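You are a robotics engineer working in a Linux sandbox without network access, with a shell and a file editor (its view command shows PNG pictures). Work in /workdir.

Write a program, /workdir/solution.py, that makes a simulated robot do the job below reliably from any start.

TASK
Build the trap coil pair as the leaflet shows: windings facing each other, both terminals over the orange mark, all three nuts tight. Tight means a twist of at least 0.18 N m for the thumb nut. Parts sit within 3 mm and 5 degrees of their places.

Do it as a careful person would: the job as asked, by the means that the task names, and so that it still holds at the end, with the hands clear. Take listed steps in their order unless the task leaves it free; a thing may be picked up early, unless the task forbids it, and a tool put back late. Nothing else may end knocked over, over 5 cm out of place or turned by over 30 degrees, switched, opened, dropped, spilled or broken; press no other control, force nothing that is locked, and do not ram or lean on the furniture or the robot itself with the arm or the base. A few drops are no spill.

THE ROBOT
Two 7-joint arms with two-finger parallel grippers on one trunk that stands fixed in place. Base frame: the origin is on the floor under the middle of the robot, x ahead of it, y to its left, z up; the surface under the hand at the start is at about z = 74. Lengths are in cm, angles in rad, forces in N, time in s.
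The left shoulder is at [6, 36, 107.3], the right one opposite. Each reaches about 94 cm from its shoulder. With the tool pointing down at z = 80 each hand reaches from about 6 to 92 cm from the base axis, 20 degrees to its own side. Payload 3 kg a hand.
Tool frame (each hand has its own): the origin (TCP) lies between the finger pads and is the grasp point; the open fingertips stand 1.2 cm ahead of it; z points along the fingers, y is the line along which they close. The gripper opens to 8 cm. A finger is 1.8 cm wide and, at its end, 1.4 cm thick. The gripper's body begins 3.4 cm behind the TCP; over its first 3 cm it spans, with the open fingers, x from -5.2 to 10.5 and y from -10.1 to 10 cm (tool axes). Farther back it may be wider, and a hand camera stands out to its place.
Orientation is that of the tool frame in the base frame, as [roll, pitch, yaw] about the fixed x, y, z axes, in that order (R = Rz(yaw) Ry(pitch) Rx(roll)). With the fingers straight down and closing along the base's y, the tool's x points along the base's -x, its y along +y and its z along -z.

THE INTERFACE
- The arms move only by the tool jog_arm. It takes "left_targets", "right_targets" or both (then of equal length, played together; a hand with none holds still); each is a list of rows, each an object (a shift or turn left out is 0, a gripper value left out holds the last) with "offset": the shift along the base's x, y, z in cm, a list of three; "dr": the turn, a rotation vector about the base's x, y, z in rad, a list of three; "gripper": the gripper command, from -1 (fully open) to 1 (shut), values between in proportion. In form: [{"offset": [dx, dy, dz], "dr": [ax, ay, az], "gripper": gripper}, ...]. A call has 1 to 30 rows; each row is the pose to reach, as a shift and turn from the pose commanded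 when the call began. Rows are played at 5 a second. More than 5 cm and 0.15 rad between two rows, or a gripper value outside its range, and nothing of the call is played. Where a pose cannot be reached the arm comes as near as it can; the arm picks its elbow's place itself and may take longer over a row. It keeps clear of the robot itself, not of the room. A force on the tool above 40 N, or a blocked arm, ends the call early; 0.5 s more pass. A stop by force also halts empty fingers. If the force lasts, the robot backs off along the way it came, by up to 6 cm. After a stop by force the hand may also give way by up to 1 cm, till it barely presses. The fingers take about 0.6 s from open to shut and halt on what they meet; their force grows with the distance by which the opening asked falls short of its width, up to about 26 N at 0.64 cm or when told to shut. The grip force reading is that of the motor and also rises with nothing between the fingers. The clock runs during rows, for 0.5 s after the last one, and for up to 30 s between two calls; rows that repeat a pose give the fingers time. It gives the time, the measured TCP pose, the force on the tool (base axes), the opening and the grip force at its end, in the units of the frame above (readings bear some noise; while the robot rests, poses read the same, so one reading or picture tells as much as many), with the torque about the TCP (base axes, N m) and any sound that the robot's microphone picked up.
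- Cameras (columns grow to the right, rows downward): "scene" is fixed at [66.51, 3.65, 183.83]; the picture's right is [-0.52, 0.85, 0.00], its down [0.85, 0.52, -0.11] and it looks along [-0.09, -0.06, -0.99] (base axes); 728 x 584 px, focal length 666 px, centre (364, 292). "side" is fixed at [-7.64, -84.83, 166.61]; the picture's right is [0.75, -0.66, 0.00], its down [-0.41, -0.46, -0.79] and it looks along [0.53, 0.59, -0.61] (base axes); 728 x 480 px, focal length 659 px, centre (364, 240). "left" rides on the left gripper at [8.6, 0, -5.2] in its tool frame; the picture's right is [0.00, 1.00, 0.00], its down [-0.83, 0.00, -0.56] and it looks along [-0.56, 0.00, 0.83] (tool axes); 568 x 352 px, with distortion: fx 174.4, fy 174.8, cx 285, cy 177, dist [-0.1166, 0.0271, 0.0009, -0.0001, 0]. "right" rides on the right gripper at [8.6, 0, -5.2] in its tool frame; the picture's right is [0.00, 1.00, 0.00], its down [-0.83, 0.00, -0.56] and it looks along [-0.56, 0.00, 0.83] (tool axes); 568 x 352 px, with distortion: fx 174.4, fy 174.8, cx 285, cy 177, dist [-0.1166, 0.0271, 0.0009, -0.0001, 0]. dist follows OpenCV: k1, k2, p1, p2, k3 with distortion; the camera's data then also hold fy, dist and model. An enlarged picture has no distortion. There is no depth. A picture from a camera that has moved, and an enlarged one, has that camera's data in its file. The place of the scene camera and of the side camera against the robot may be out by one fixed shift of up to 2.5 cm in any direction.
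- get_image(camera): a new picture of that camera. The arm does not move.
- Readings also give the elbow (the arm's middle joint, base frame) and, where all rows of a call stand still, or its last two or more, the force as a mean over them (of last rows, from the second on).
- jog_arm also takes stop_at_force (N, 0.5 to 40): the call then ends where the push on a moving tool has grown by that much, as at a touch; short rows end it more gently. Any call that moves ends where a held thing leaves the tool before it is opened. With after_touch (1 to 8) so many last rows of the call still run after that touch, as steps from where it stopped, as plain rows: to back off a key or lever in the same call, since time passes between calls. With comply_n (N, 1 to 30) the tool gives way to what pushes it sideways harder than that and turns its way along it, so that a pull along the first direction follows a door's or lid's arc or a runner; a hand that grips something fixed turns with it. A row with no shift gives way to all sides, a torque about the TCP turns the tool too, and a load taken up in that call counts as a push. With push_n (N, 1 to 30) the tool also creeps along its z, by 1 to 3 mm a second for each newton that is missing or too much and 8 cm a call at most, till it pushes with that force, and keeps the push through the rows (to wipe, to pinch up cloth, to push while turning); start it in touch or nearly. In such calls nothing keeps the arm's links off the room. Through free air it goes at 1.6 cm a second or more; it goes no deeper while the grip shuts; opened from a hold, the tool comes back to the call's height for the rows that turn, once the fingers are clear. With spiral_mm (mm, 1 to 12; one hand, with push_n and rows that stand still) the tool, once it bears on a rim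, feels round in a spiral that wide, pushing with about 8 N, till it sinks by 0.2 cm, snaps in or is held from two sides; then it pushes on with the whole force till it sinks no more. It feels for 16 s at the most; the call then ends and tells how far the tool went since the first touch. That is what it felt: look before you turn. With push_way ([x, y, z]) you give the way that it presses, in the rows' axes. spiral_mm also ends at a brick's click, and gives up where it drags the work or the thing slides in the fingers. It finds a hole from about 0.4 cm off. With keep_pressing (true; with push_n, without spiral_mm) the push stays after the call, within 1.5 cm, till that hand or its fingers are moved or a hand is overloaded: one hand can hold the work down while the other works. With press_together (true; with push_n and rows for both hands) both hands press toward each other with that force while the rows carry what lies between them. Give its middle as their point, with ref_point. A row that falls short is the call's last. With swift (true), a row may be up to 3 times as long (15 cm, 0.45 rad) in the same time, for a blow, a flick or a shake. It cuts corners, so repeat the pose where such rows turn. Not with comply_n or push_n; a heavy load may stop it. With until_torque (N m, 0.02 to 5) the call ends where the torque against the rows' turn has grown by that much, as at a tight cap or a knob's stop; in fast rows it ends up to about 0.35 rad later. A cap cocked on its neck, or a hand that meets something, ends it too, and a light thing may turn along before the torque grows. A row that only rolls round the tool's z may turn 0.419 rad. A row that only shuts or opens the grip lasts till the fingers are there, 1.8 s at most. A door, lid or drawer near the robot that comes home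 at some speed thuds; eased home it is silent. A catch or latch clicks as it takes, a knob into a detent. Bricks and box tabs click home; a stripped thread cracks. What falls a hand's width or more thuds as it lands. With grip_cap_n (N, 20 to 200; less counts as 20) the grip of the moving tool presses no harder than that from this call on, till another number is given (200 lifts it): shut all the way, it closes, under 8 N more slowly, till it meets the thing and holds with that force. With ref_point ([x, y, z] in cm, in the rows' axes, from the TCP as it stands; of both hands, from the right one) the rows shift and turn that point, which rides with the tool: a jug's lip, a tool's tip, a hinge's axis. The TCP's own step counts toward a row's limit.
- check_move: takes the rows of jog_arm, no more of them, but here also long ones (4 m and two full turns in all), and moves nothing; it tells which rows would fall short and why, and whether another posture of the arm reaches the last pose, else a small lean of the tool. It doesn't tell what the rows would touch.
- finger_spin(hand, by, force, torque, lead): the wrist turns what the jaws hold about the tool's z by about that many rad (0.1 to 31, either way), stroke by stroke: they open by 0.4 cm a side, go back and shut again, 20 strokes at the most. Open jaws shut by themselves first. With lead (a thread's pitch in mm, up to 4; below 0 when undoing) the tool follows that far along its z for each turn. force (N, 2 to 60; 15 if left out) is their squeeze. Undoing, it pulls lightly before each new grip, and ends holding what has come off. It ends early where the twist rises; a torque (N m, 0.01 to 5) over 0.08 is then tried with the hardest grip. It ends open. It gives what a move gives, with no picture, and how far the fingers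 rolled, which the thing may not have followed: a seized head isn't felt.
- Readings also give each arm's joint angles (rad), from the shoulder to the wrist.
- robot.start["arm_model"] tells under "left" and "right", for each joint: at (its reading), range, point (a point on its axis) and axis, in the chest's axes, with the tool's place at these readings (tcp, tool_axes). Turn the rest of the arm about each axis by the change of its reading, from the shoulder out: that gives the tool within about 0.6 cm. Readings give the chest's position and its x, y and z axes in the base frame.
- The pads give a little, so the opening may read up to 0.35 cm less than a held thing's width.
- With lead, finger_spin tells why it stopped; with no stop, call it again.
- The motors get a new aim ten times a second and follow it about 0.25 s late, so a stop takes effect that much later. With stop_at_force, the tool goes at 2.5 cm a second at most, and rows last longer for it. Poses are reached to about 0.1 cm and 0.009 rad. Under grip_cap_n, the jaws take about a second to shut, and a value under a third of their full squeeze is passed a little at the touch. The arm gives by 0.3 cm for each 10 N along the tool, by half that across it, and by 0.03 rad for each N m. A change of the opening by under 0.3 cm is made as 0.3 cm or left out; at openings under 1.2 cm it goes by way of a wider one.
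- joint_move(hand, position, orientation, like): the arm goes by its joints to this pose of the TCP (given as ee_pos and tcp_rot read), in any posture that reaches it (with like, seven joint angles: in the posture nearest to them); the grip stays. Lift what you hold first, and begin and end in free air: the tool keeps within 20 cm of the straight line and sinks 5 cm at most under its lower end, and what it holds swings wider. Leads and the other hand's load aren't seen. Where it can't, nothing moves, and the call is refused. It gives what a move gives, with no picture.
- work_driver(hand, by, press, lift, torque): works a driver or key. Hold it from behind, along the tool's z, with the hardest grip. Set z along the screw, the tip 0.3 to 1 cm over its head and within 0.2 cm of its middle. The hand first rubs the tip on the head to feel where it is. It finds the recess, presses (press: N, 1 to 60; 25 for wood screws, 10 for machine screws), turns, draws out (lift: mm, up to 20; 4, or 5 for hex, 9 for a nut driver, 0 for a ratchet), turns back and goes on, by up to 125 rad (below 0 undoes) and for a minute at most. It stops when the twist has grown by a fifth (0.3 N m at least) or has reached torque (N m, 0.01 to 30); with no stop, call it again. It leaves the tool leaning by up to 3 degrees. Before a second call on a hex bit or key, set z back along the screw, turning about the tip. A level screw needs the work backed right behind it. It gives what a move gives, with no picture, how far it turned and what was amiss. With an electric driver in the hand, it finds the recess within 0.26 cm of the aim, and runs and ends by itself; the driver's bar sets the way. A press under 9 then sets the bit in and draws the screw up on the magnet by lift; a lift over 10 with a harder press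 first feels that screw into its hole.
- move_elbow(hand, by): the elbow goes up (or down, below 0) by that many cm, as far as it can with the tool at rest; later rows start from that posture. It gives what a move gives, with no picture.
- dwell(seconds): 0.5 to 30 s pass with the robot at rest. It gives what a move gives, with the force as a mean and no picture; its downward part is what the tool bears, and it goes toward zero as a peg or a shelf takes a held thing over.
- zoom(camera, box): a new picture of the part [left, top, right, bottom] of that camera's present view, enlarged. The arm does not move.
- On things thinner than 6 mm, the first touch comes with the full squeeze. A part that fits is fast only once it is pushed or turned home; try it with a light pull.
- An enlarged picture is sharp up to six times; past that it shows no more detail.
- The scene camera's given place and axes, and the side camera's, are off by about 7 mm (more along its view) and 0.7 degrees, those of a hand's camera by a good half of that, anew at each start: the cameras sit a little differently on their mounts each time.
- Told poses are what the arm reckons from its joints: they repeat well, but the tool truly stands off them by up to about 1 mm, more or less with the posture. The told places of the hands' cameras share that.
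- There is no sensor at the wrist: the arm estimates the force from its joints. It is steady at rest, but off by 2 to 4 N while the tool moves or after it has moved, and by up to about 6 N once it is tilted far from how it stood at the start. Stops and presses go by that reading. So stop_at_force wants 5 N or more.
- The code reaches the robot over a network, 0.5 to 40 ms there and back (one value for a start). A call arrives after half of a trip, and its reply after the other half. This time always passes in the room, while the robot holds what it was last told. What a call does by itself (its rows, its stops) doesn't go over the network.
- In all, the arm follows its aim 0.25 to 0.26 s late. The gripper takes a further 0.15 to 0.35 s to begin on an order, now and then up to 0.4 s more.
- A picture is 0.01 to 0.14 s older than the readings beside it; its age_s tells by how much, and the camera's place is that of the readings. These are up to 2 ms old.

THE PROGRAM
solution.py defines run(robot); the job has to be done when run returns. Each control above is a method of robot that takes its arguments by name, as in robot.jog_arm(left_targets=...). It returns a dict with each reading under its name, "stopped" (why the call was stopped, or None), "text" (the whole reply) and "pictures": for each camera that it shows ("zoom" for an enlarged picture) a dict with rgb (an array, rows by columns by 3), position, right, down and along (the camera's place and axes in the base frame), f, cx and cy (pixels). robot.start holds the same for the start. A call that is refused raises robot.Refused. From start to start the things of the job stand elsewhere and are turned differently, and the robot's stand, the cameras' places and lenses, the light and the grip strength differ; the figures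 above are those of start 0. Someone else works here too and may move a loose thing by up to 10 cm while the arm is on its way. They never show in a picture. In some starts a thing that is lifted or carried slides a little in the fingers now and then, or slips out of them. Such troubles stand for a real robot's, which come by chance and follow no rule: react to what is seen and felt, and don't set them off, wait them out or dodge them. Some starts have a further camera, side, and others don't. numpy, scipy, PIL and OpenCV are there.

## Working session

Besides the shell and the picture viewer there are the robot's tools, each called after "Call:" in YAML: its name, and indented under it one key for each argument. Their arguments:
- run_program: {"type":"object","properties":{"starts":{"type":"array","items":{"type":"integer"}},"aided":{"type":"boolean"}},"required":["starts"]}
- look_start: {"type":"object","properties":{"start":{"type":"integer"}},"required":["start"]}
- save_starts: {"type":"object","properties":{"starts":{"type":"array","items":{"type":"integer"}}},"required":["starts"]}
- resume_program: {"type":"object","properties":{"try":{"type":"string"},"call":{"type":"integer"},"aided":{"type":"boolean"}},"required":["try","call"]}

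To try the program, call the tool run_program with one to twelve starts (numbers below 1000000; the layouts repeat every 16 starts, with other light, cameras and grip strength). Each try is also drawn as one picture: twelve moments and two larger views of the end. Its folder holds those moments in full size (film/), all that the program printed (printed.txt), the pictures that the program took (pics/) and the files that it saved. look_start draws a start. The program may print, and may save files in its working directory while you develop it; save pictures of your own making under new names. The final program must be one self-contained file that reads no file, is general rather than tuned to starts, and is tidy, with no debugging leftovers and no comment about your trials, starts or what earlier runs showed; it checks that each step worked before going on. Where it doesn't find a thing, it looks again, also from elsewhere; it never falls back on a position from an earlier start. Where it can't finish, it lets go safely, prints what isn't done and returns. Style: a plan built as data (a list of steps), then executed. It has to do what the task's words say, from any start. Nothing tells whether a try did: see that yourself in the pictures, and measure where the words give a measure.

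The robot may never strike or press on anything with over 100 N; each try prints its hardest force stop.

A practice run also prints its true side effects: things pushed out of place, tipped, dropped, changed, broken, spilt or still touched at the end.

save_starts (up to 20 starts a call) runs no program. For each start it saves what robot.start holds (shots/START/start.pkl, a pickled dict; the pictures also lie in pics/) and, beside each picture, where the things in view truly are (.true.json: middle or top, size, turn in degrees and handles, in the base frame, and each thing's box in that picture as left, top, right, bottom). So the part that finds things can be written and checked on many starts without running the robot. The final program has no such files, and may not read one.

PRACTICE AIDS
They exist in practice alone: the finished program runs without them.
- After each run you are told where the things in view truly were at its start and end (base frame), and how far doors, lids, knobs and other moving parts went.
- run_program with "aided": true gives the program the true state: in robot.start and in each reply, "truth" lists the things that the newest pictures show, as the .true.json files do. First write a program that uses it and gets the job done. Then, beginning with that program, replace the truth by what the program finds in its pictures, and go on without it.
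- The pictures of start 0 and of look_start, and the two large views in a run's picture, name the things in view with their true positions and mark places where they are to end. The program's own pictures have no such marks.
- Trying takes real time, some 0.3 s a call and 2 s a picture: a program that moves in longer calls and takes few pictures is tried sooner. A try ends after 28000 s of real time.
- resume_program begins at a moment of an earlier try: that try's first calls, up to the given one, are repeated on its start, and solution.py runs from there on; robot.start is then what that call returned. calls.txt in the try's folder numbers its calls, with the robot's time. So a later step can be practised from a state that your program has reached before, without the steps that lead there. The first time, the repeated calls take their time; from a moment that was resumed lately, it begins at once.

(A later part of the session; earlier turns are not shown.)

Call:
run_program:
  starts: [12,13,14,15,16,17,18,21,23,24,26,27]
  aided: true

```text
start 12: the program ran to its end; ended at 2075 s after 5164 calls; force stops 0; side effects: none; picture: runs/022_start12/film.png
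truly, at the start (base frame, cm): coil base middle [62.6, 7.1, 79.2], turned -86.0 degrees; trap coil middle [57.8, 25.2, 74.9], turned 91.0 degrees; science cell middle [46.6, 6.6, 76.8], turned -150.0 degrees; trap coil middle [59.2, -14.0, 74.9], turned 88.0 degrees; coil spacer middle [68.2, 29.4, 77.9], turned -91.0 degrees; coil spacer middle [68.1, 24.6, 77.9], turned -91.0 degrees; coil spacer middle [68.0, 19.8, 77.9], turned -91.0 degrees; thumb nut middle [44.1, 1.2, 74.7], turned -79.0 degrees; thumb nut middle [78.9, -16.4, 74.7], turned 160.0 degrees; thumb nut middle [40.8, -7.9, 74.7], turned 30.0 degrees; spacer stand middle [68.1, 24.6, 75.1], turned -91.0 degrees; green plug middle [58.1, 45.2, 74.6], turned -90.0 degrees; coil leaflet middle [85.0, 13.4, 87.3], turned -97.0 degrees; green plug middle [58.1, 51.8, 74.6], turned -90.0 degrees; green patch lead middle [47.1, 48.5, 74.3]; red plug middle [58.1, 59.2, 74.6], turned -90.0 degrees
truly, at the end (base frame, cm): coil base middle [62.6, 7.1, 79.2], turned -86.0 degrees; trap coil middle [62.7, 7.1, 76.4], turned -86.0 degrees; science cell middle [62.1, 7.0, 77.7], turned -86.0 degrees; trap coil middle [59.2, -14.0, 74.9], turned 88.0 degrees; coil spacer middle [68.3, 18.2, 77.9], turned -111.0 degrees; coil spacer middle [68.3, 7.5, 79.1], turned -109.0 degrees; coil spacer middle [64.5, 16.9, 77.1], turned -100.0 degrees; thumb nut middle [44.1, 1.2, 74.7], turned -79.0 degrees; thumb nut middle [78.9, -16.4, 74.7], turned 160.0 degrees; thumb nut middle [40.8, -7.9, 74.7], turned 30.0 degrees; green patch lead middle [47.1, 48.5, 74.3]; red patch lead middle [47.1, 62.5, 74.3]; green plug middle [58.1, 51.8, 74.6], turned -90.0 degrees; green plug middle [58.1, 45.2, 74.6], turned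 -90.0 degrees; red plug middle [58.1, 59.2, 74.6], turned -90.0 degrees; red plug middle [58.1, 65.8, 74.6], turned -90.0 degrees
put on the lower coil: the lower coil is not where it was
put on the lower coil: dropped on purpose
put on the cell: dropped on purpose
put on spacer 1: dropped on purpose
put on spacer 2: dropped on purpose
put on spacer 2: neither hand can take the spacer
put on spacer 2: neither hand can take the spacer
put on spacer 2: neither hand can take the spacer
Not done: put on spacer 2; put on spacer 3; put on the upper coil; put on nut 1; put on nut 2; put on nut 3; take the hands away

start 13: the program ran to its end; ended at 1104 s after 1456 calls; force stops 0; side effects: none; picture: runs/022_start13/film.png
truly, at the start (base frame, cm): coil base middle [58.7, -5.6, 79.2], turned 88.0 degrees; trap coil middle [66.3, 21.9, 74.9], turned -168.0 degrees; science cell middle [54.9, 8.8, 76.8], turned -38.0 degrees; trap coil middle [65.0, -22.0, 74.9], turned 85.0 degrees; coil spacer middle [78.9, 18.5, 77.9], turned -76.0 degrees; coil spacer middle [80.0, 13.8, 77.9], turned -76.0 degrees; coil spacer middle [81.2, 9.1, 77.9], turned -76.0 degrees; thumb nut middle [78.7, -28.0, 74.7], turned 119.0 degrees; thumb nut middle [76.7, -2.5, 74.7], turned -7.0 degrees; thumb nut middle [70.6, -6.5, 74.7], turned 165.0 degrees; green patch lead middle [57.1, 38.5, 74.3]; green plug middle [68.1, 35.2, 74.6], turned -90.0 degrees; green plug middle [68.1, 41.8, 74.6], turned -90.0 degrees; red patch lead middle [57.1, 52.5, 74.3]
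truly, at the end (base frame, cm): coil base middle [58.7, -5.6, 79.2], turned 89.0 degrees; trap coil middle [58.7, -5.6, 76.4], turned 89.0 degrees; science cell middle [59.2, -5.6, 77.7], turned -1.0 degrees; trap coil middle [58.7, -5.6, 81.8], turned -91.0 degrees; coil spacer middle [62.1, -11.0, 79.1], turned -76.0 degrees; coil spacer middle [62.4, -0.3, 79.1], turned 29.0 degrees; coil spacer middle [53.0, -5.4, 79.1], turned -135.0 degrees; thumb nut middle [53.0, -5.4, 84.0], turned 117.0 degrees; thumb nut middle [62.2, -11.0, 84.0], turned 57.0 degrees; thumb nut middle [62.4, -0.3, 84.0], turned 73.0 degrees; red patch lead middle [57.1, 52.5, 74.3]; green patch lead middle [57.1, 38.5, 74.3]; red plug middle [68.1, 49.2, 74.6], turned -90.0 degrees; red plug middle [68.1, 55.8, 74.6], turned -90.0 degrees; green plug middle [68.1, 41.8, 74.6], turned -90.0 degrees; green plug middle [68.1, 35.2, 74.6], turned -90.0 degrees
put on the lower coil: dropped on purpose
put on the cell: dropped on purpose
put on spacer 2: dropped on purpose
put on spacer 3: dropped on purpose
put on nut 1: dropped on purpose
put on nut 2: dropped on purpose
The coil pair is built.

start 14: the program ran to its end; ended at 1802 s after 2498 calls; force stops 0; side effects: none; picture: runs/022_start14/film.png
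truly, at the start (base frame, cm): coil base middle [66.3, -10.9, 79.2], turned 0.0 degrees; trap coil middle [61.5, 11.4, 74.9], turned 18.0 degrees; science cell middle [48.2, -16.5, 76.8], turned 92.0 degrees; trap coil middle [59.6, -28.2, 74.9], turned 95.0 degrees; coil spacer middle [77.2, 9.9, 77.9], turned -104.0 degrees; coil spacer middle [76.0, 5.3, 77.9], turned -104.0 degrees; coil spacer middle [74.8, 0.6, 77.9], turned -104.0 degrees; thumb nut middle [76.2, -31.9, 74.7], turned 141.0 degrees; thumb nut middle [78.9, -12.4, 74.7], turned 20.0 degrees; thumb nut middle [47.7, -21.3, 74.7], turned 83.0 degrees; green plug middle [63.1, 30.2, 74.6], turned -90.0 degrees; spacer stand middle [76.0, 5.3, 75.1], turned -104.0 degrees; green plug middle [63.1, 36.8, 74.6], turned -90.0 degrees; green patch lead middle [52.1, 33.5, 74.3]
truly, at the end (base frame, cm): coil base middle [66.3, -10.9, 79.2], turned 0.0 degrees; trap coil middle [66.3, -10.9, 76.4], turned 0.0 degrees; science cell middle [66.3, -11.4, 77.7], turned 0.0 degrees; trap coil middle [66.3, -10.9, 81.8], turned 180.0 degrees; coil spacer middle [71.7, -14.5, 79.1], turned -4.0 degrees; coil spacer middle [66.3, -5.2, 79.1], turned -105.0 degrees; coil spacer middle [60.9, -14.5, 79.1], turned -33.0 degrees; thumb nut middle [60.9, -14.5, 84.0], turned 45.0 degrees; thumb nut middle [66.3, -5.2, 84.0], turned -87.0 degrees; thumb nut middle [71.7, -14.5, 84.0], turned 84.0 degrees; red patch lead middle [52.1, 47.5, 74.3]; green patch lead middle [52.1, 33.5, 74.3]; red plug middle [63.1, 50.8, 74.6], turned -90.0 degrees; red plug middle [63.1, 44.2, 74.6], turned -90.0 degrees; green plug middle [63.1, 36.8, 74.6], turned -90.0 degrees; green plug middle [63.1, 30.2, 74.6], turned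 -90.0 degrees
put on the lower coil: dropped on purpose
put on the cell: dropped on purpose
put on spacer 1: dropped on purpose
put on spacer 2: dropped on purpose
put on spacer 3: dropped on purpose
put on nut 1: dropped on purpose
put on nut 2: dropped on purpose
The coil pair is built.

start 15: the program ran to its end; ended at 880 s after 912 calls; force stops 0; side effects: none; picture: runs/022_start15/film.png
truly, at the start (base frame, cm): coil base middle [59.3, -7.8, 79.2], turned -33.0 degrees; trap coil middle [48.5, 17.4, 74.9], turned 32.0 degrees; science cell middle [39.8, -3.9, 76.8], turned -90.0 degrees; trap coil middle [53.1, -27.5, 74.9], turned 99.0 degrees; coil spacer middle [65.0, 22.5, 77.9], turned -89.0 degrees; coil spacer middle [65.1, 17.7, 77.9], turned -89.0 degrees; coil spacer middle [65.1, 12.9, 77.9], turned -89.0 degrees; thumb nut middle [64.5, 7.2, 74.7], turned -102.0 degrees; thumb nut middle [66.7, -24.3, 74.7], turned 11.0 degrees; thumb nut middle [74.4, -23.6, 74.7], turned 49.0 degrees; green plug middle [58.1, 30.2, 74.6], turned -90.0 degrees; spacer stand middle [65.1, 17.7, 75.1], turned -89.0 degrees; green patch lead middle [47.1, 33.5, 74.3]; green plug middle [58.1, 36.8, 74.6], turned -90.0 degrees; red plug middle [58.1, 44.2, 74.6], turned -90.0 degrees; red patch lead middle [47.1, 47.5, 74.3]
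truly, at the end (base frame, cm): coil base middle [59.3, -7.8, 79.2], turned -33.0 degrees; trap coil middle [59.3, -7.8, 76.4], turned -33.0 degrees; science cell middle [59.0, -8.2, 77.7], turned 147.0 degrees; trap coil middle [59.3, -7.8, 81.8], turned 147.0 degrees; coil spacer middle [61.9, -13.7, 79.1], turned 126.0 degrees; coil spacer middle [62.4, -3.0, 79.1], turned -92.0 degrees; coil spacer middle [52.9, -7.9, 79.1], turned -104.0 degrees; thumb nut middle [61.9, -13.7, 84.0], turned -89.0 degrees; thumb nut middle [52.9, -7.9, 84.0], turned -7.0 degrees; thumb nut middle [62.4, -3.0, 84.0], turned 74.0 degrees; red patch lead middle [47.1, 47.5, 74.3]; red plug middle [58.1, 50.8, 74.6], turned -90.0 degrees; red plug middle [58.1, 44.2, 74.6], turned -90.0 degrees; green patch lead middle [47.1, 33.5, 74.3]; green plug middle [58.1, 36.8, 74.6], turned -90.0 degrees; green plug middle [58.1, 30.2, 74.6], turned -90.0 degrees
put on the lower coil: dropped on purpose
put on the cell: dropped on purpose
put on spacer 1: dropped on purpose
put on spacer 2: dropped on purpose
put on nut 1: dropped on purpose
put on nut 3: dropped on purpose
The coil pair is built.

start 16: the program ran to its end; ended at 564 s after 604 calls; force stops 0; side effects: none; picture: runs/022_start16/film.png
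truly, at the start (base frame, cm): coil base middle [56.6, -3.0, 79.2], turned -101.0 degrees; trap coil middle [52.1, 23.1, 74.9], turned 139.0 degrees; science cell middle [43.4, 0.1, 76.8], turned 53.0 degrees; trap coil middle [52.4, -22.2, 74.9], turned 85.0 degrees; coil spacer middle [67.6, 24.4, 77.9], turned -90.0 degrees; coil spacer middle [67.6, 19.6, 77.9], turned -90.0 degrees; coil spacer middle [67.5, 14.8, 77.9], turned -90.0 degrees; thumb nut middle [65.1, -29.2, 74.7], turned 28.0 degrees; thumb nut middle [81.3, -30.2, 74.7], turned -62.0 degrees; thumb nut middle [68.9, -10.4, 74.7], turned 52.0 degrees; green plug middle [58.1, 35.2, 74.6], turned -90.0 degrees; spacer stand middle [67.6, 19.6, 75.1], turned -90.0 degrees; green plug middle [58.1, 41.8, 74.6], turned -90.0 degrees; green patch lead middle [47.1, 38.5, 74.3]; coil leaflet middle [84.0, -3.6, 87.3], turned -96.0 degrees; red plug middle [58.1, 49.2, 74.6], turned -90.0 degrees
truly, at the end (base frame, cm): coil base middle [56.6, -3.0, 79.2], turned -101.0 degrees; trap coil middle [56.6, -3.0, 76.4], turned -101.0 degrees; science cell middle [56.1, -2.8, 77.7], turned 79.0 degrees; trap coil middle [52.4, -22.2, 74.9], turned 85.0 degrees; coil spacer middle [46.1, 20.1, 77.1], turned 15.0 degrees; coil spacer middle [62.1, -4.1, 79.1], turned -130.0 degrees; coil spacer middle [65.2, 6.5, 74.8], turned -96.0 degrees; thumb nut middle [65.1, -29.2, 74.7], turned 28.0 degrees; thumb nut middle [81.3, -30.2, 74.7], turned -62.0 degrees; thumb nut middle [68.9, -10.4, 74.7], turned 52.0 degrees; green patch lead middle [47.1, 38.5, 74.3]; green plug middle [58.1, 35.2, 74.6], turned -90.0 degrees; green plug middle [58.1, 41.8, 74.6], turned -90.0 degrees; red patch lead middle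 [47.1, 52.5, 74.3]; red plug middle [58.1, 49.2, 74.6], turned -90.0 degrees; spacer stand middle [67.6, 19.6, 75.1], turned -90.0 degrees
put on the cell: dropped on purpose
put on spacer 1: dropped on purpose
put on spacer 2: dropped on purpose
put on spacer 2: the left arm did not reach its pose
put on spacer 2: the left arm did not reach its pose
put on spacer 2: the left arm did not reach its pose
taking the hands away: the left arm did not reach its pose
Not done: put on spacer 2; put on spacer 3; put on the upper coil; put on nut 1; put on nut 2; put on nut 3; take the hands away

start 17: the program ran to its end; ended at 1571 s after 3104 calls; force stops 0; side effects: none; picture: runs/022_start17/film.png
truly, at the start (base frame, cm): coil base middle [72.1, -8.3, 79.2], turned -79.0 degrees; trap coil middle [65.1, 17.2, 74.9], turned -102.0 degrees; science cell middle [80.5, -25.0, 76.8], turned 114.0 degrees; trap coil middle [61.7, -28.7, 74.9], turned 80.0 degrees; coil spacer middle [80.8, 16.4, 77.9], turned -64.0 degrees; coil spacer middle [83.0, 12.1, 77.9], turned -64.0 degrees; coil spacer middle [85.1, 7.8, 77.9], turned -64.0 degrees; thumb nut middle [86.0, -10.1, 74.7], turned -113.0 degrees; thumb nut middle [72.0, 5.7, 74.7], turned 37.0 degrees; thumb nut middle [55.6, -9.9, 74.7], turned 24.0 degrees; green patch lead middle [62.1, 33.5, 74.3]; green plug middle [73.1, 30.2, 74.6], turned -90.0 degrees; green plug middle [73.1, 36.8, 74.6], turned -90.0 degrees; red patch lead middle [62.1, 47.5, 74.3]; red plug middle [73.1, 44.2, 74.6], turned -90.0 degrees; red plug middle [73.1, 50.8, 74.6], turned -90.0 degrees
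truly, at the end (base frame, cm): coil base middle [72.1, -8.3, 79.2], turned -79.0 degrees; trap coil middle [72.1, -8.3, 76.4], turned -79.0 degrees; science cell middle [71.6, -8.4, 77.7], turned 101.0 degrees; trap coil middle [72.1, -8.3, 81.8], turned 101.0 degrees; coil spacer middle [67.5, -3.7, 79.1], turned -90.0 degrees; coil spacer middle [77.7, -7.1, 79.1], turned -83.0 degrees; coil spacer middle [69.6, -14.3, 79.1], turned 160.0 degrees; thumb nut middle [77.7, -7.2, 84.0], turned 177.0 degrees; thumb nut middle [69.6, -14.2, 84.0], turned 179.0 degrees; thumb nut middle [67.5, -3.7, 84.0], turned 70.0 degrees; red patch lead middle [62.1, 47.5, 74.3]; green patch lead middle [62.1, 33.5, 74.3]; red plug middle [73.1, 50.8, 74.6], turned -90.0 degrees; red plug middle [73.1, 44.2, 74.6], turned -90.0 degrees
put on the cell: dropped on purpose
put on spacer 1: dropped on purpose
put on spacer 2: dropped on purpose
put on spacer 3: dropped on purpose
put on the upper coil: dropped on purpose
put on nut 1: dropped on purpose
put on nut 1: neither hand can take the nut
put on nut 1: the nut lies otherwise than it seemed
put on nut 2: the nut slipped out of the left hand
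put on nut 3: dropped on purpose
The coil pair is built.

start 18: the program ran to its end; ended at 1661 s after 4487 calls; force stops 0; side effects: none; picture: runs/022_start18/film.png
truly, at the start (base frame, cm): coil base middle [55.1, -4.8, 79.2], turned -94.0 degrees; trap coil middle [54.0, 18.3, 74.9], turned -45.0 degrees; science cell middle [38.7, -8.8, 76.8], turned -121.0 degrees; trap coil middle [53.2, -27.0, 74.9], turned 84.0 degrees; coil spacer middle [72.6, 9.9, 77.9], turned -90.0 degrees; coil spacer middle [72.6, 5.1, 77.9], turned -90.0 degrees; coil spacer middle [72.6, 0.3, 77.9], turned -90.0 degrees; thumb nut middle [67.0, -15.9, 74.7], turned -175.0 degrees; thumb nut middle [66.4, 4.8, 74.7], turned -159.0 degrees; thumb nut middle [68.7, -21.2, 74.7], turned 18.0 degrees; green plug middle [58.1, 30.2, 74.6], turned -90.0 degrees; green plug middle [58.1, 36.8, 74.6], turned -90.0 degrees; green patch lead middle [47.1, 33.5, 74.3]; red plug middle [58.1, 44.2, 74.6], turned -90.0 degrees; red patch lead middle [47.1, 47.5, 74.3]; red plug middle [58.1, 50.8, 74.6], turned -90.0 degrees
truly, at the end (base frame, cm): coil base middle [55.1, -4.9, 79.2], turned -94.0 degrees; trap coil middle [55.1, -4.9, 76.4], turned -94.0 degrees; science cell middle [54.6, -4.9, 77.7], turned 87.0 degrees; trap coil middle [55.1, -4.9, 81.8], turned 86.0 degrees; coil spacer middle [60.7, -5.2, 79.1], turned -93.0 degrees; coil spacer middle [51.8, 0.8, 79.1], turned -93.0 degrees; coil spacer middle [51.1, -10.0, 79.1], turned 77.0 degrees; thumb nut middle [51.8, 0.7, 84.0], turned 178.0 degrees; thumb nut middle [58.3, -2.9, 83.4], turned -131.0 degrees; thumb nut middle [60.7, -5.2, 84.0], turned -15.0 degrees; red patch lead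 middle [47.1, 47.5, 74.3]; red plug middle [58.1, 50.8, 74.6], turned -90.0 degrees; red plug middle [58.1, 44.2, 74.6], turned -90.0 degrees; green patch lead middle [47.1, 33.5, 74.3]; green plug middle [58.1, 36.8, 74.6], turned -90.0 degrees; green plug middle [58.1, 30.2, 74.6], turned -90.0 degrees
put on the lower coil: the lower coil is not where it was
put on the cell: dropped on purpose
put on spacer 3: dropped on purpose
put on the upper coil: dropped on purpose
put on nut 1: dropped on purpose
put on nut 2: dropped on purpose
put on nut 3: dropped on purpose
put on nut 3: neither hand can take the nut
put on nut 3: neither hand can take the nut
put on nut 3: neither hand can take the nut
Not done: put on nut 3; take the hands away

start 21: the program ran to its end; ended at 988 s after 1353 calls; force stops 0; side effects: none; picture: runs/022_start21/film.png
truly, at the start (base frame, cm): coil base middle [68.2, -8.2, 79.2], turned 29.0 degrees; trap coil middle [57.7, 17.7, 74.9], turned -49.0 degrees; science cell middle [52.6, -33.3, 76.8], turned -76.0 degrees; trap coil middle [64.6, -28.6, 74.9], turned 76.0 degrees; coil spacer middle [79.7, 16.0, 77.9], turned -96.0 degrees; coil spacer middle [79.2, 11.2, 77.9], turned -96.0 degrees; coil spacer middle [78.7, 6.4, 77.9], turned -96.0 degrees; thumb nut middle [76.7, -28.5, 74.7], turned 136.0 degrees; thumb nut middle [80.0, -22.9, 74.7], turned -121.0 degrees; thumb nut middle [77.2, -34.8, 74.7], turned 141.0 degrees; green plug middle [63.1, 30.2, 74.6], turned -90.0 degrees; green patch lead middle [52.1, 33.5, 74.3]; green plug middle [63.1, 36.8, 74.6], turned -90.0 degrees; spacer stand middle [79.2, 11.2, 75.1], turned -96.0 degrees
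truly, at the end (base frame, cm): coil base middle [68.2, -8.2, 79.2], turned 29.0 degrees; trap coil middle [68.2, -8.2, 76.4], turned 29.0 degrees; science cell middle [68.5, -8.6, 77.7], turned 29.0 degrees; trap coil middle [68.2, -8.2, 81.8], turned -151.0 degrees; coil spacer middle [65.5, -3.2, 79.1], turned -114.0 degrees; coil spacer middle [74.6, -8.7, 79.1], turned 151.0 degrees; coil spacer middle [65.2, -13.9, 79.1], turned -78.0 degrees; thumb nut middle [65.2, -13.9, 84.0], turned 150.0 degrees; thumb nut middle [65.4, -3.2, 84.0], turned -92.0 degrees; thumb nut middle [74.6, -8.7, 84.0], turned -55.0 degrees; red patch lead middle [52.1, 47.5, 74.3]; green patch lead middle [52.1, 33.5, 74.3]; red plug middle [63.1, 50.8, 74.6], turned -90.0 degrees; red plug middle [63.1, 44.2, 74.6], turned -90.0 degrees; green plug middle [63.1, 36.8, 74.6], turned -90.0 degrees; green plug middle [63.1, 30.2, 74.6], turned -90.0 degrees
put on spacer 2: dropped on purpose
put on spacer 3: dropped on purpose
put on nut 1: dropped on purpose
put on nut 3: dropped on purpose
The coil pair is built.

start 23: the program ran to its end; ended at 1876 s after 2611 calls; force stops 0; side effects: none; picture: runs/022_start23/film.png
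truly, at the start (base frame, cm): coil base middle [65.1, -3.5, 79.2], turned -104.0 degrees; trap coil middle [58.9, 18.5, 74.9], turned 122.0 degrees; science cell middle [47.3, 3.0, 76.8], turned 35.0 degrees; trap coil middle [62.2, -23.1, 74.9], turned 82.0 degrees; coil spacer middle [74.0, 22.6, 77.9], turned -71.0 degrees; coil spacer middle [75.5, 18.1, 77.9], turned -71.0 degrees; coil spacer middle [77.1, 13.5, 77.9], turned -71.0 degrees; thumb nut middle [45.6, -10.4, 74.7], turned -145.0 degrees; thumb nut middle [74.2, -20.8, 74.7], turned -147.0 degrees; thumb nut middle [78.8, -10.4, 74.7], turned 87.0 degrees; green plug middle [63.1, 35.2, 74.6], turned -90.0 degrees; green patch lead middle [52.1, 38.5, 74.3]; green plug middle [63.1, 41.8, 74.6], turned -90.0 degrees; red plug middle [63.1, 49.2, 74.6], turned -90.0 degrees; red patch lead middle [52.1, 52.5, 74.3]; spacer stand middle [75.5, 18.1, 75.1], turned -71.0 degrees
truly, at the end (base frame, cm): coil base middle [65.1, -3.6, 79.2], turned -104.0 degrees; trap coil middle [65.2, -3.7, 76.4], turned -104.0 degrees; science cell middle [64.7, -3.5, 77.7], turned 76.0 degrees; trap coil middle [65.1, -3.6, 81.8], turned 77.0 degrees; coil spacer middle [62.8, 2.4, 79.1], turned -88.0 degrees; coil spacer middle [70.6, -5.0, 79.1], turned -58.0 degrees; coil spacer middle [60.4, -8.1, 79.1], turned 148.0 degrees; thumb nut middle [60.4, -8.0, 84.0], turned -108.0 degrees; thumb nut middle [62.9, 2.4, 84.0], turned -133.0 degrees; thumb nut middle [70.7, -5.0, 84.0], turned 31.0 degrees; red patch lead middle [52.1, 52.5, 74.3]; green patch lead middle [52.1, 38.5, 74.3]; red plug middle [63.1, 49.2, 74.6], turned -90.0 degrees; red plug middle [63.1, 55.8, 74.6], turned -90.0 degrees;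 green plug middle [63.1, 41.8, 74.6], turned -90.0 degrees; green plug middle [63.1, 35.2, 74.6], turned -90.0 degrees
put on the lower coil: the lower coil slipped out of the left hand
put on the lower coil: dropped on purpose
put on the lower coil: the hand has no room at the place of the lower coil
put on the cell: dropped on purpose
put on spacer 1: dropped on purpose
put on the upper coil: the upper coil slipped out of the right hand
put on nut 1: dropped on purpose
put on nut 3: dropped on purpose
The coil pair is built.

start 24: the program ran to its end; ended at 971 s after 1035 calls; force stops 0; side effects: coil cell was dropped, not set down; coil upper was dropped, not set down; coil lower was dropped, not set down; picture: runs/022_start24/film.png
truly, at the start (base frame, cm): coil base middle [67.3, 0.5, 79.2], turned -92.0 degrees; trap coil middle [58.7, 24.2, 74.9], turned -146.0 degrees; science cell middle [55.4, 8.6, 76.8], turned -154.0 degrees; trap coil middle [69.8, -18.6, 74.9], turned 76.0 degrees; coil spacer middle [78.6, 15.7, 77.9], turned -85.0 degrees; coil spacer middle [79.0, 10.9, 77.9], turned -85.0 degrees; coil spacer middle [79.4, 6.1, 77.9], turned -85.0 degrees; thumb nut middle [81.7, -20.1, 74.7], turned 90.0 degrees; thumb nut middle [81.7, -9.0, 74.7], turned 72.0 degrees; thumb nut middle [55.4, -14.7, 74.7], turned 156.0 degrees; green patch lead middle [57.1, 43.5, 74.3]; green plug middle [68.1, 40.2, 74.6], turned -90.0 degrees
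truly, at the end (base frame, cm): coil base middle [67.2, 0.5, 79.2], turned -92.0 degrees; trap coil middle [67.3, 0.6, 76.4], turned -92.0 degrees; science cell middle [66.7, 0.6, 77.7], turned 87.0 degrees; trap coil middle [67.2, 0.5, 81.8], turned 87.0 degrees; coil spacer middle [63.4, -4.7, 79.1], turned -90.0 degrees; coil spacer middle [72.9, 0.3, 79.1], turned -32.0 degrees; coil spacer middle [63.9, 6.1, 79.1], turned -152.0 degrees; thumb nut middle [63.4, -4.7, 84.0], turned -65.0 degrees; thumb nut middle [72.9, 0.3, 84.0], turned 99.0 degrees; thumb nut middle [63.9, 6.0, 84.0], turned -179.0 degrees; red patch lead middle [57.1, 57.5, 74.3]; green patch lead middle [57.1, 43.5, 74.3]; red plug middle [68.1, 54.2, 74.6], turned -90.0 degrees; green plug middle [68.1, 46.8, 74.6], turned -90.0 degrees; red plug middle [68.1, 60.8, 74.6], turned -90.0 degrees; green plug middle [68.1, 40.2, 74.6], turned -90.0 degrees
put on the lower coil: dropped on purpose
put on the cell: dropped on purpose
put on spacer 1: dropped on purpose
put on the upper coil: the upper coil is not where it was
put on the upper coil: dropped on purpose
put on nut 1: dropped on purpose
put on nut 2: dropped on purpose
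put on nut 3: dropped on purpose
The coil pair is built.

start 26: the program ran to its end; ended at 1296 s after 1530 calls; force stops 0; side effects: none; picture: runs/022_start26/film.png
truly, at the start (base frame, cm): coil base middle [57.3, -6.0, 79.2], turned -96.0 degrees; trap coil middle [55.0, 17.5, 74.9], turned -17.0 degrees; science cell middle [70.0, -14.7, 76.8], turned 64.0 degrees; trap coil middle [56.7, -24.6, 74.9], turned 96.0 degrees; coil spacer middle [72.1, 20.1, 77.9], turned -106.0 degrees; coil spacer middle [70.8, 15.5, 77.9], turned -106.0 degrees; coil spacer middle [69.5, 10.9, 77.9], turned -106.0 degrees; thumb nut middle [43.2, -7.8, 74.7], turned -6.0 degrees; thumb nut middle [77.7, -31.2, 74.7], turned 21.0 degrees; thumb nut middle [68.2, -24.6, 74.7], turned -16.0 degrees; green plug middle [58.1, 30.2, 74.6], turned -90.0 degrees; spacer stand middle [70.8, 15.5, 75.1], turned -106.0 degrees; green plug middle [58.1, 36.8, 74.6], turned -90.0 degrees; green patch lead middle [47.1, 33.5, 74.3]; red plug middle [58.1, 44.2, 74.6], turned -90.0 degrees; coil leaflet middle [87.7, 1.5, 87.3], turned -93.0 degrees
truly, at the end (base frame, cm): coil base middle [57.3, -6.0, 79.2], turned -96.0 degrees; trap coil middle [57.3, -6.0, 76.4], turned -96.0 degrees; science cell middle [56.8, -6.0, 77.7], turned -6.0 degrees; trap coil middle [57.3, -6.0, 81.8], turned 84.0 degrees; coil spacer middle [62.9, -6.6, 79.1], turned -41.0 degrees; coil spacer middle [54.2, -0.3, 79.1], turned -123.0 degrees; coil spacer middle [53.1, -11.0, 79.1], turned 177.0 degrees; thumb nut middle [54.2, -0.3, 84.0], turned 74.0 degrees; thumb nut middle [53.1, -11.0, 84.0], turned 62.0 degrees; thumb nut middle [62.9, -6.6, 84.0], turned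 53.0 degrees; red patch lead middle [47.1, 47.5, 74.3]; red plug middle [58.1, 50.8, 74.6], turned -90.0 degrees; red plug middle [58.1, 44.2, 74.6], turned -90.0 degrees; green patch lead middle [47.1, 33.5, 74.3]; green plug middle [58.1, 36.8, 74.6], turned -90.0 degrees; green plug middle [58.1, 30.2, 74.6], turned -90.0 degrees
put on the cell: dropped on purpose
put on the cell: the cell is not where it was
put on the cell: the cell is not where it was
put on spacer 1: dropped on purpose
put on spacer 1: the spacer slipped out of the left hand
put on spacer 1: the spacer lies otherwise than it seemed
put on spacer 3: dropped on purpose
put on the upper coil: dropped on purpose
put on nut 1: dropped on purpose
put on nut 1: the nut slipped out of the right hand
put on nut 2: dropped on purpose
put on nut 3: dropped on purpose
put on nut 3: the nut slipped out of the right hand
The coil pair is built.

start 27: the program ran to its end; ended at 652 s after 601 calls; force stops 0; side effects: none; picture: runs/022_start27/film.png
truly, at the start (base frame, cm): coil base middle [53.0, 5.6, 79.2], turned 5.0 degrees; trap coil middle [60.9, 23.7, 74.9], turned -170.0 degrees; science cell middle [70.9, 2.6, 76.8], turned -119.0 degrees; trap coil middle [66.0, -21.4, 74.9], turned 72.0 degrees; coil spacer middle [81.2, 18.9, 77.9], turned -121.0 degrees; coil spacer middle [78.8, 14.8, 77.9], turned -121.0 degrees; coil spacer middle [76.3, 10.6, 77.9], turned -121.0 degrees; thumb nut middle [66.1, -4.5, 74.7], turned -167.0 degrees; thumb nut middle [80.4, -12.1, 74.7], turned -105.0 degrees; thumb nut middle [53.5, -15.6, 74.7], turned -159.0 degrees; green patch lead middle [52.1, 38.5, 74.3]; green plug middle [63.1, 35.2, 74.6], turned -90.0 degrees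; green plug middle [63.1, 41.8, 74.6], turned -90.0 degrees; red plug middle [63.1, 49.2, 74.6], turned -90.0 degrees; red patch lead middle [52.1, 52.5, 74.3]; spacer stand middle [78.8, 14.8, 75.1], turned -121.0 degrees
truly, at the end (base frame, cm): coil base middle [53.0, 5.6, 79.2], turned 5.0 degrees; trap coil middle [53.1, 5.6, 76.4], turned 5.0 degrees; science cell middle [53.1, 5.1, 77.7], turned -175.0 degrees; trap coil middle [53.1, 5.7, 81.8], turned -175.0 degrees; coil spacer middle [52.6, 11.3, 79.1], turned 154.0 degrees; coil spacer middle [48.0, 1.6, 79.1], turned -126.0 degrees; coil spacer middle [58.7, 2.5, 79.1], turned -114.0 degrees; thumb nut middle [48.0, 1.6, 84.0], turned 172.0 degrees; thumb nut middle [52.6, 11.3, 84.0], turned -24.0 degrees; thumb nut middle [58.7, 2.5, 84.0], turned 177.0 degrees; red patch lead middle [52.1, 52.5, 74.3]; green patch lead middle [52.1, 38.5, 74.3]; red plug middle [63.1, 49.2, 74.6], turned -90.0 degrees; red plug middle [63.1, 55.8, 74.6], turned -90.0 degrees; green plug middle [63.1, 41.8, 74.6], turned -90.0 degrees; green plug middle [63.1, 35.2, 74.6], turned -90.0 degrees
put on the lower coil: dropped on purpose
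put on spacer 1: dropped on purpose
The coil pair is built.
```

```bash
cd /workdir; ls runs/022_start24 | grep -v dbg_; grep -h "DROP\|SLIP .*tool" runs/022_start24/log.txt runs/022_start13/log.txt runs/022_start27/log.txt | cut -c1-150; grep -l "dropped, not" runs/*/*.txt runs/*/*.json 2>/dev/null
```

```text
calls.txt
film
film.png
log.txt
pics
printed.txt
solution.py
[128] DROP lower coil 7/23 [63.31 19.88] now [61.0, 17.1, 74.9]y-132.0t0 [69.8, -18.6, 74.9]y76.0t180
[230] DROP cell 1/14 [56.04  8.23] now [56.1, 8.1, 76.8]y-160.0t0
[335] DROP spacer 1/16 [78.13 14.74] now [78.1, 14.6, 77.9]y-83.0t0 [79.0, 10.9, 77.9]y-85.0t0 [79.4, 6.1, 77.9]y-85.0t0
[552] DROP upper coil 1/19 [ 64.85 -20.3 ] now [67.3, 0.6, 76.4]y-92.0t0 [64.5, -16.6, 74.9]y77.0t180
[650] DROP nut 4/22 [ 80.28 -16.81] now [80.2, -16.6, 74.7]y94.0t0 [81.7, -9.0, 74.7]y72.0t0 [55.4, -14.7, 74.7]y156.0t0
[733] DROP nut 11/28 [74.   -8.02] now [75.1, -10.5, 74.7]y-62.0t180 [72.9, 0.3, 84.0]y99.0t0 [55.4, -14.7, 74.7]y156.0t0
[917] DROP nut 0/16 [ 55.69 -18.11] now [55.7, -18.2, 74.7]y-64.0t0 [72.9, 0.3, 84.0]y99.0t0 [63.9, 6.0, 84.0]y-179.0t0
[128] DROP lower coil 1/34 [69.4  21.86] now [65.9, 21.1, 74.9]y-173.0t0 [65.0, -22.0, 74.9]y85.0t180
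[231] DROP cell 2/15 [55.31  7.13] now [55.4, 7.2, 76.8]y-35.0t0
[378] DROP spacer 1/31 [79.35 13.02] now [78.9, 18.5, 77.9]y-76.0t0 [79.3, 12.7, 77.9]y-78.0t0 [53.0, -5.4, 79.1]y-135.0t0
[469] DROP spacer 1/21 [78.81 12.31] now [62.1, -11.0, 79.1]y-76.0t0 [75.6, 8.3, 74.8]y106.0t90 [53.0, -5.4, 79.1]y-135.0t0
[909] DROP nut 5/34 [ 75.09 -24.73] now [75.0, -24.8, 74.7]y118.0t0 [76.7, -2.5, 74.7]y-7.0t0 [70.6, -6.5, 74.7]y165.0t0
[997] DROP nut 1/17 [75.46 -3.26] now [53.0, -5.4, 84.0]y117.0t0 [75.4, -3.3, 74.7]y-2.0t0 [70.6, -6.5, 74.7]y165.0t0
[131] DROP lower coil 1/19 [63.19 21.39] now [60.2, 23.0, 74.9]y-174.0t0 [66.0, -21.4, 74.9]y72.0t180
[286] DROP spacer 0/30 [81.19 18.86] now [81.2, 18.9, 77.9]y-121.0t0 [78.8, 14.8, 77.9]y-121.0t0 [76.3, 10.6, 77.9]y-121.0t0
```

```bash
cd /workdir && grep -B14 -m1 "TROUBLE.*did not reach" runs/022_start16/log.txt | grep -v veto | cut -c1-330; grep "SHORT" runs/022_start16/log.txt | tail -2 | cut -c1-520; grep -c SHORT runs/02[12]*/log.txt | grep -v ":0"
```

```text
[509]    l 2  [39.95, 51.96, 103.99] [3.138, -0.002, 3.142] F [1.8, 0.5, 0.7] Tz -0.05 op 3.03 0.0    
[517]  fit 219_measure_spacer [58.6  14.26 74.79] [ 1. 90.  0.] d[-0.05  0.04  0.  ] r[-0.  0. -0.] e0.94 c1.00 s1.00 m0.94 0.1s
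[517]  fit 220_measure_spacer [60.51 14.41 74.  ] [0. 0. 0.] d[-1.24  0.25  0.  ] r[0. 0. 0.] e0.21 c0.81 s1.00 m0.18 0.1s
[523]    l 13 {'stop_at_force': 12} [59.08, 14.22, 78.46] [-3.14, -0.681, -0.016] F [0.5, -0.4, -1.2] Tz 0.06 op 3.03 0.1    
[523]  fit 221_measure_spacer [58.62 14.19 74.79] [ 1. 90.  0.] d[ 0.03 -0.07  0.  ] r[0. 0. 0.] e0.97 c0.99 s1.00 m0.97 0.1s
[528]    l 13 {'stop_at_force': 12} [59.2, 14.17, 75.69] [-3.14, -0.681, -0.016] F [1.3, 0.6, -0.8] Tz -0.09 op 3.03 0.1    
[530]    l 2  [59.11, 14.19, 75.58] [-3.14, -0.681, -0.016] F [1.2, 1.2, -0.3] Tz -0.07 op 1.5 43.3    
[532] put_down 
[546]    l 15 {'stop_at_force': 10} [45.78, 20.86, 80.71] [3.142, 0.889, 1.836] F [-3.1, 0.2, 2.7] Tz 0.37 op 1.5 43.6    
[549]    l 10 {'stop_at_force': 6} [45.84, 20.83, 79.74] [3.142, 0.888, 1.834] F [-3.0, -0.8, 3.2] Tz 0.32 op 1.5 44.0 stopped in row 9 (left hand): the force on the tool changed by as much as w   
[549] release 
[550]    l 2  [45.84, 20.83, 79.74] [3.142, 0.888, 1.834] F [-3.2, -1.2, 2.7] Tz 0.34 op 2.58 0.1    
[557]   SHORT [ 40.    52.   104.     0.    -0.     3.14] [44.21 28.99 94.1  -0.63 -0.18  2.18] str 33.6 ['left_joint angles: [-1.321, 0.536, 1.208, 2.314, -2.85, -0.567, 1.758]']
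[558]   SHORT [ 40.    52.   104.     0.    -0.     3.14] [44.04 29.44 94.26 -0.61 -0.18  2.21] str 33.6 ['left_joint angles: [-1.333, 0.504, 1.211, 2.321, -2.838, -0.572, 1.77]']
[558] TROUBLE Trouble('the left arm did not reach its pose') move < travel < park < lookouts < survey
[563]   SHORT [ 40.    52.   104.     0.    -0.     3.14] [43.23 31.69 94.56 -0.53 -0.21  2.33] str 33.6 ['left_joint angles: [-1.428, 0.415, 1.258, 2.358, -2.833, -0.576, 1.866]']
[564]   SHORT [ 40.    52.   104.     0.    -0.     3.14] [43.08 32.06 94.72 -0.52 -0.21  2.36] str 33.6 ['left_joint angles: [-1.463, 0.412, 1.297, 2.361, -2.861, -0.572, 1.918]']
runs/021_start53/log.txt:2
runs/021_start55/log.txt:1
runs/021_start56/log.txt:1
runs/022_start16/log.txt:8
runs/022_start17/log.txt:1
runs/022_start23/log.txt:1
runs/022_start27/log.txt:1
```

```bash
cd /workdir && ls && wc -l parts/*.py
```

```text
dev
parts
parts_017
parts_018
parts_020
parts_021
pics
runs
shots
solution.py
start0
tmp
   76 parts/00_head.py
  228 parts/10_shapes.py
  343 parts/20_vision.py
  120 parts/30_kinds.py
  192 parts/40_robot.py
  245 parts/50_bench.py
  449 parts/60_job.py
   51 parts/70_plan.py
 1704 total
```

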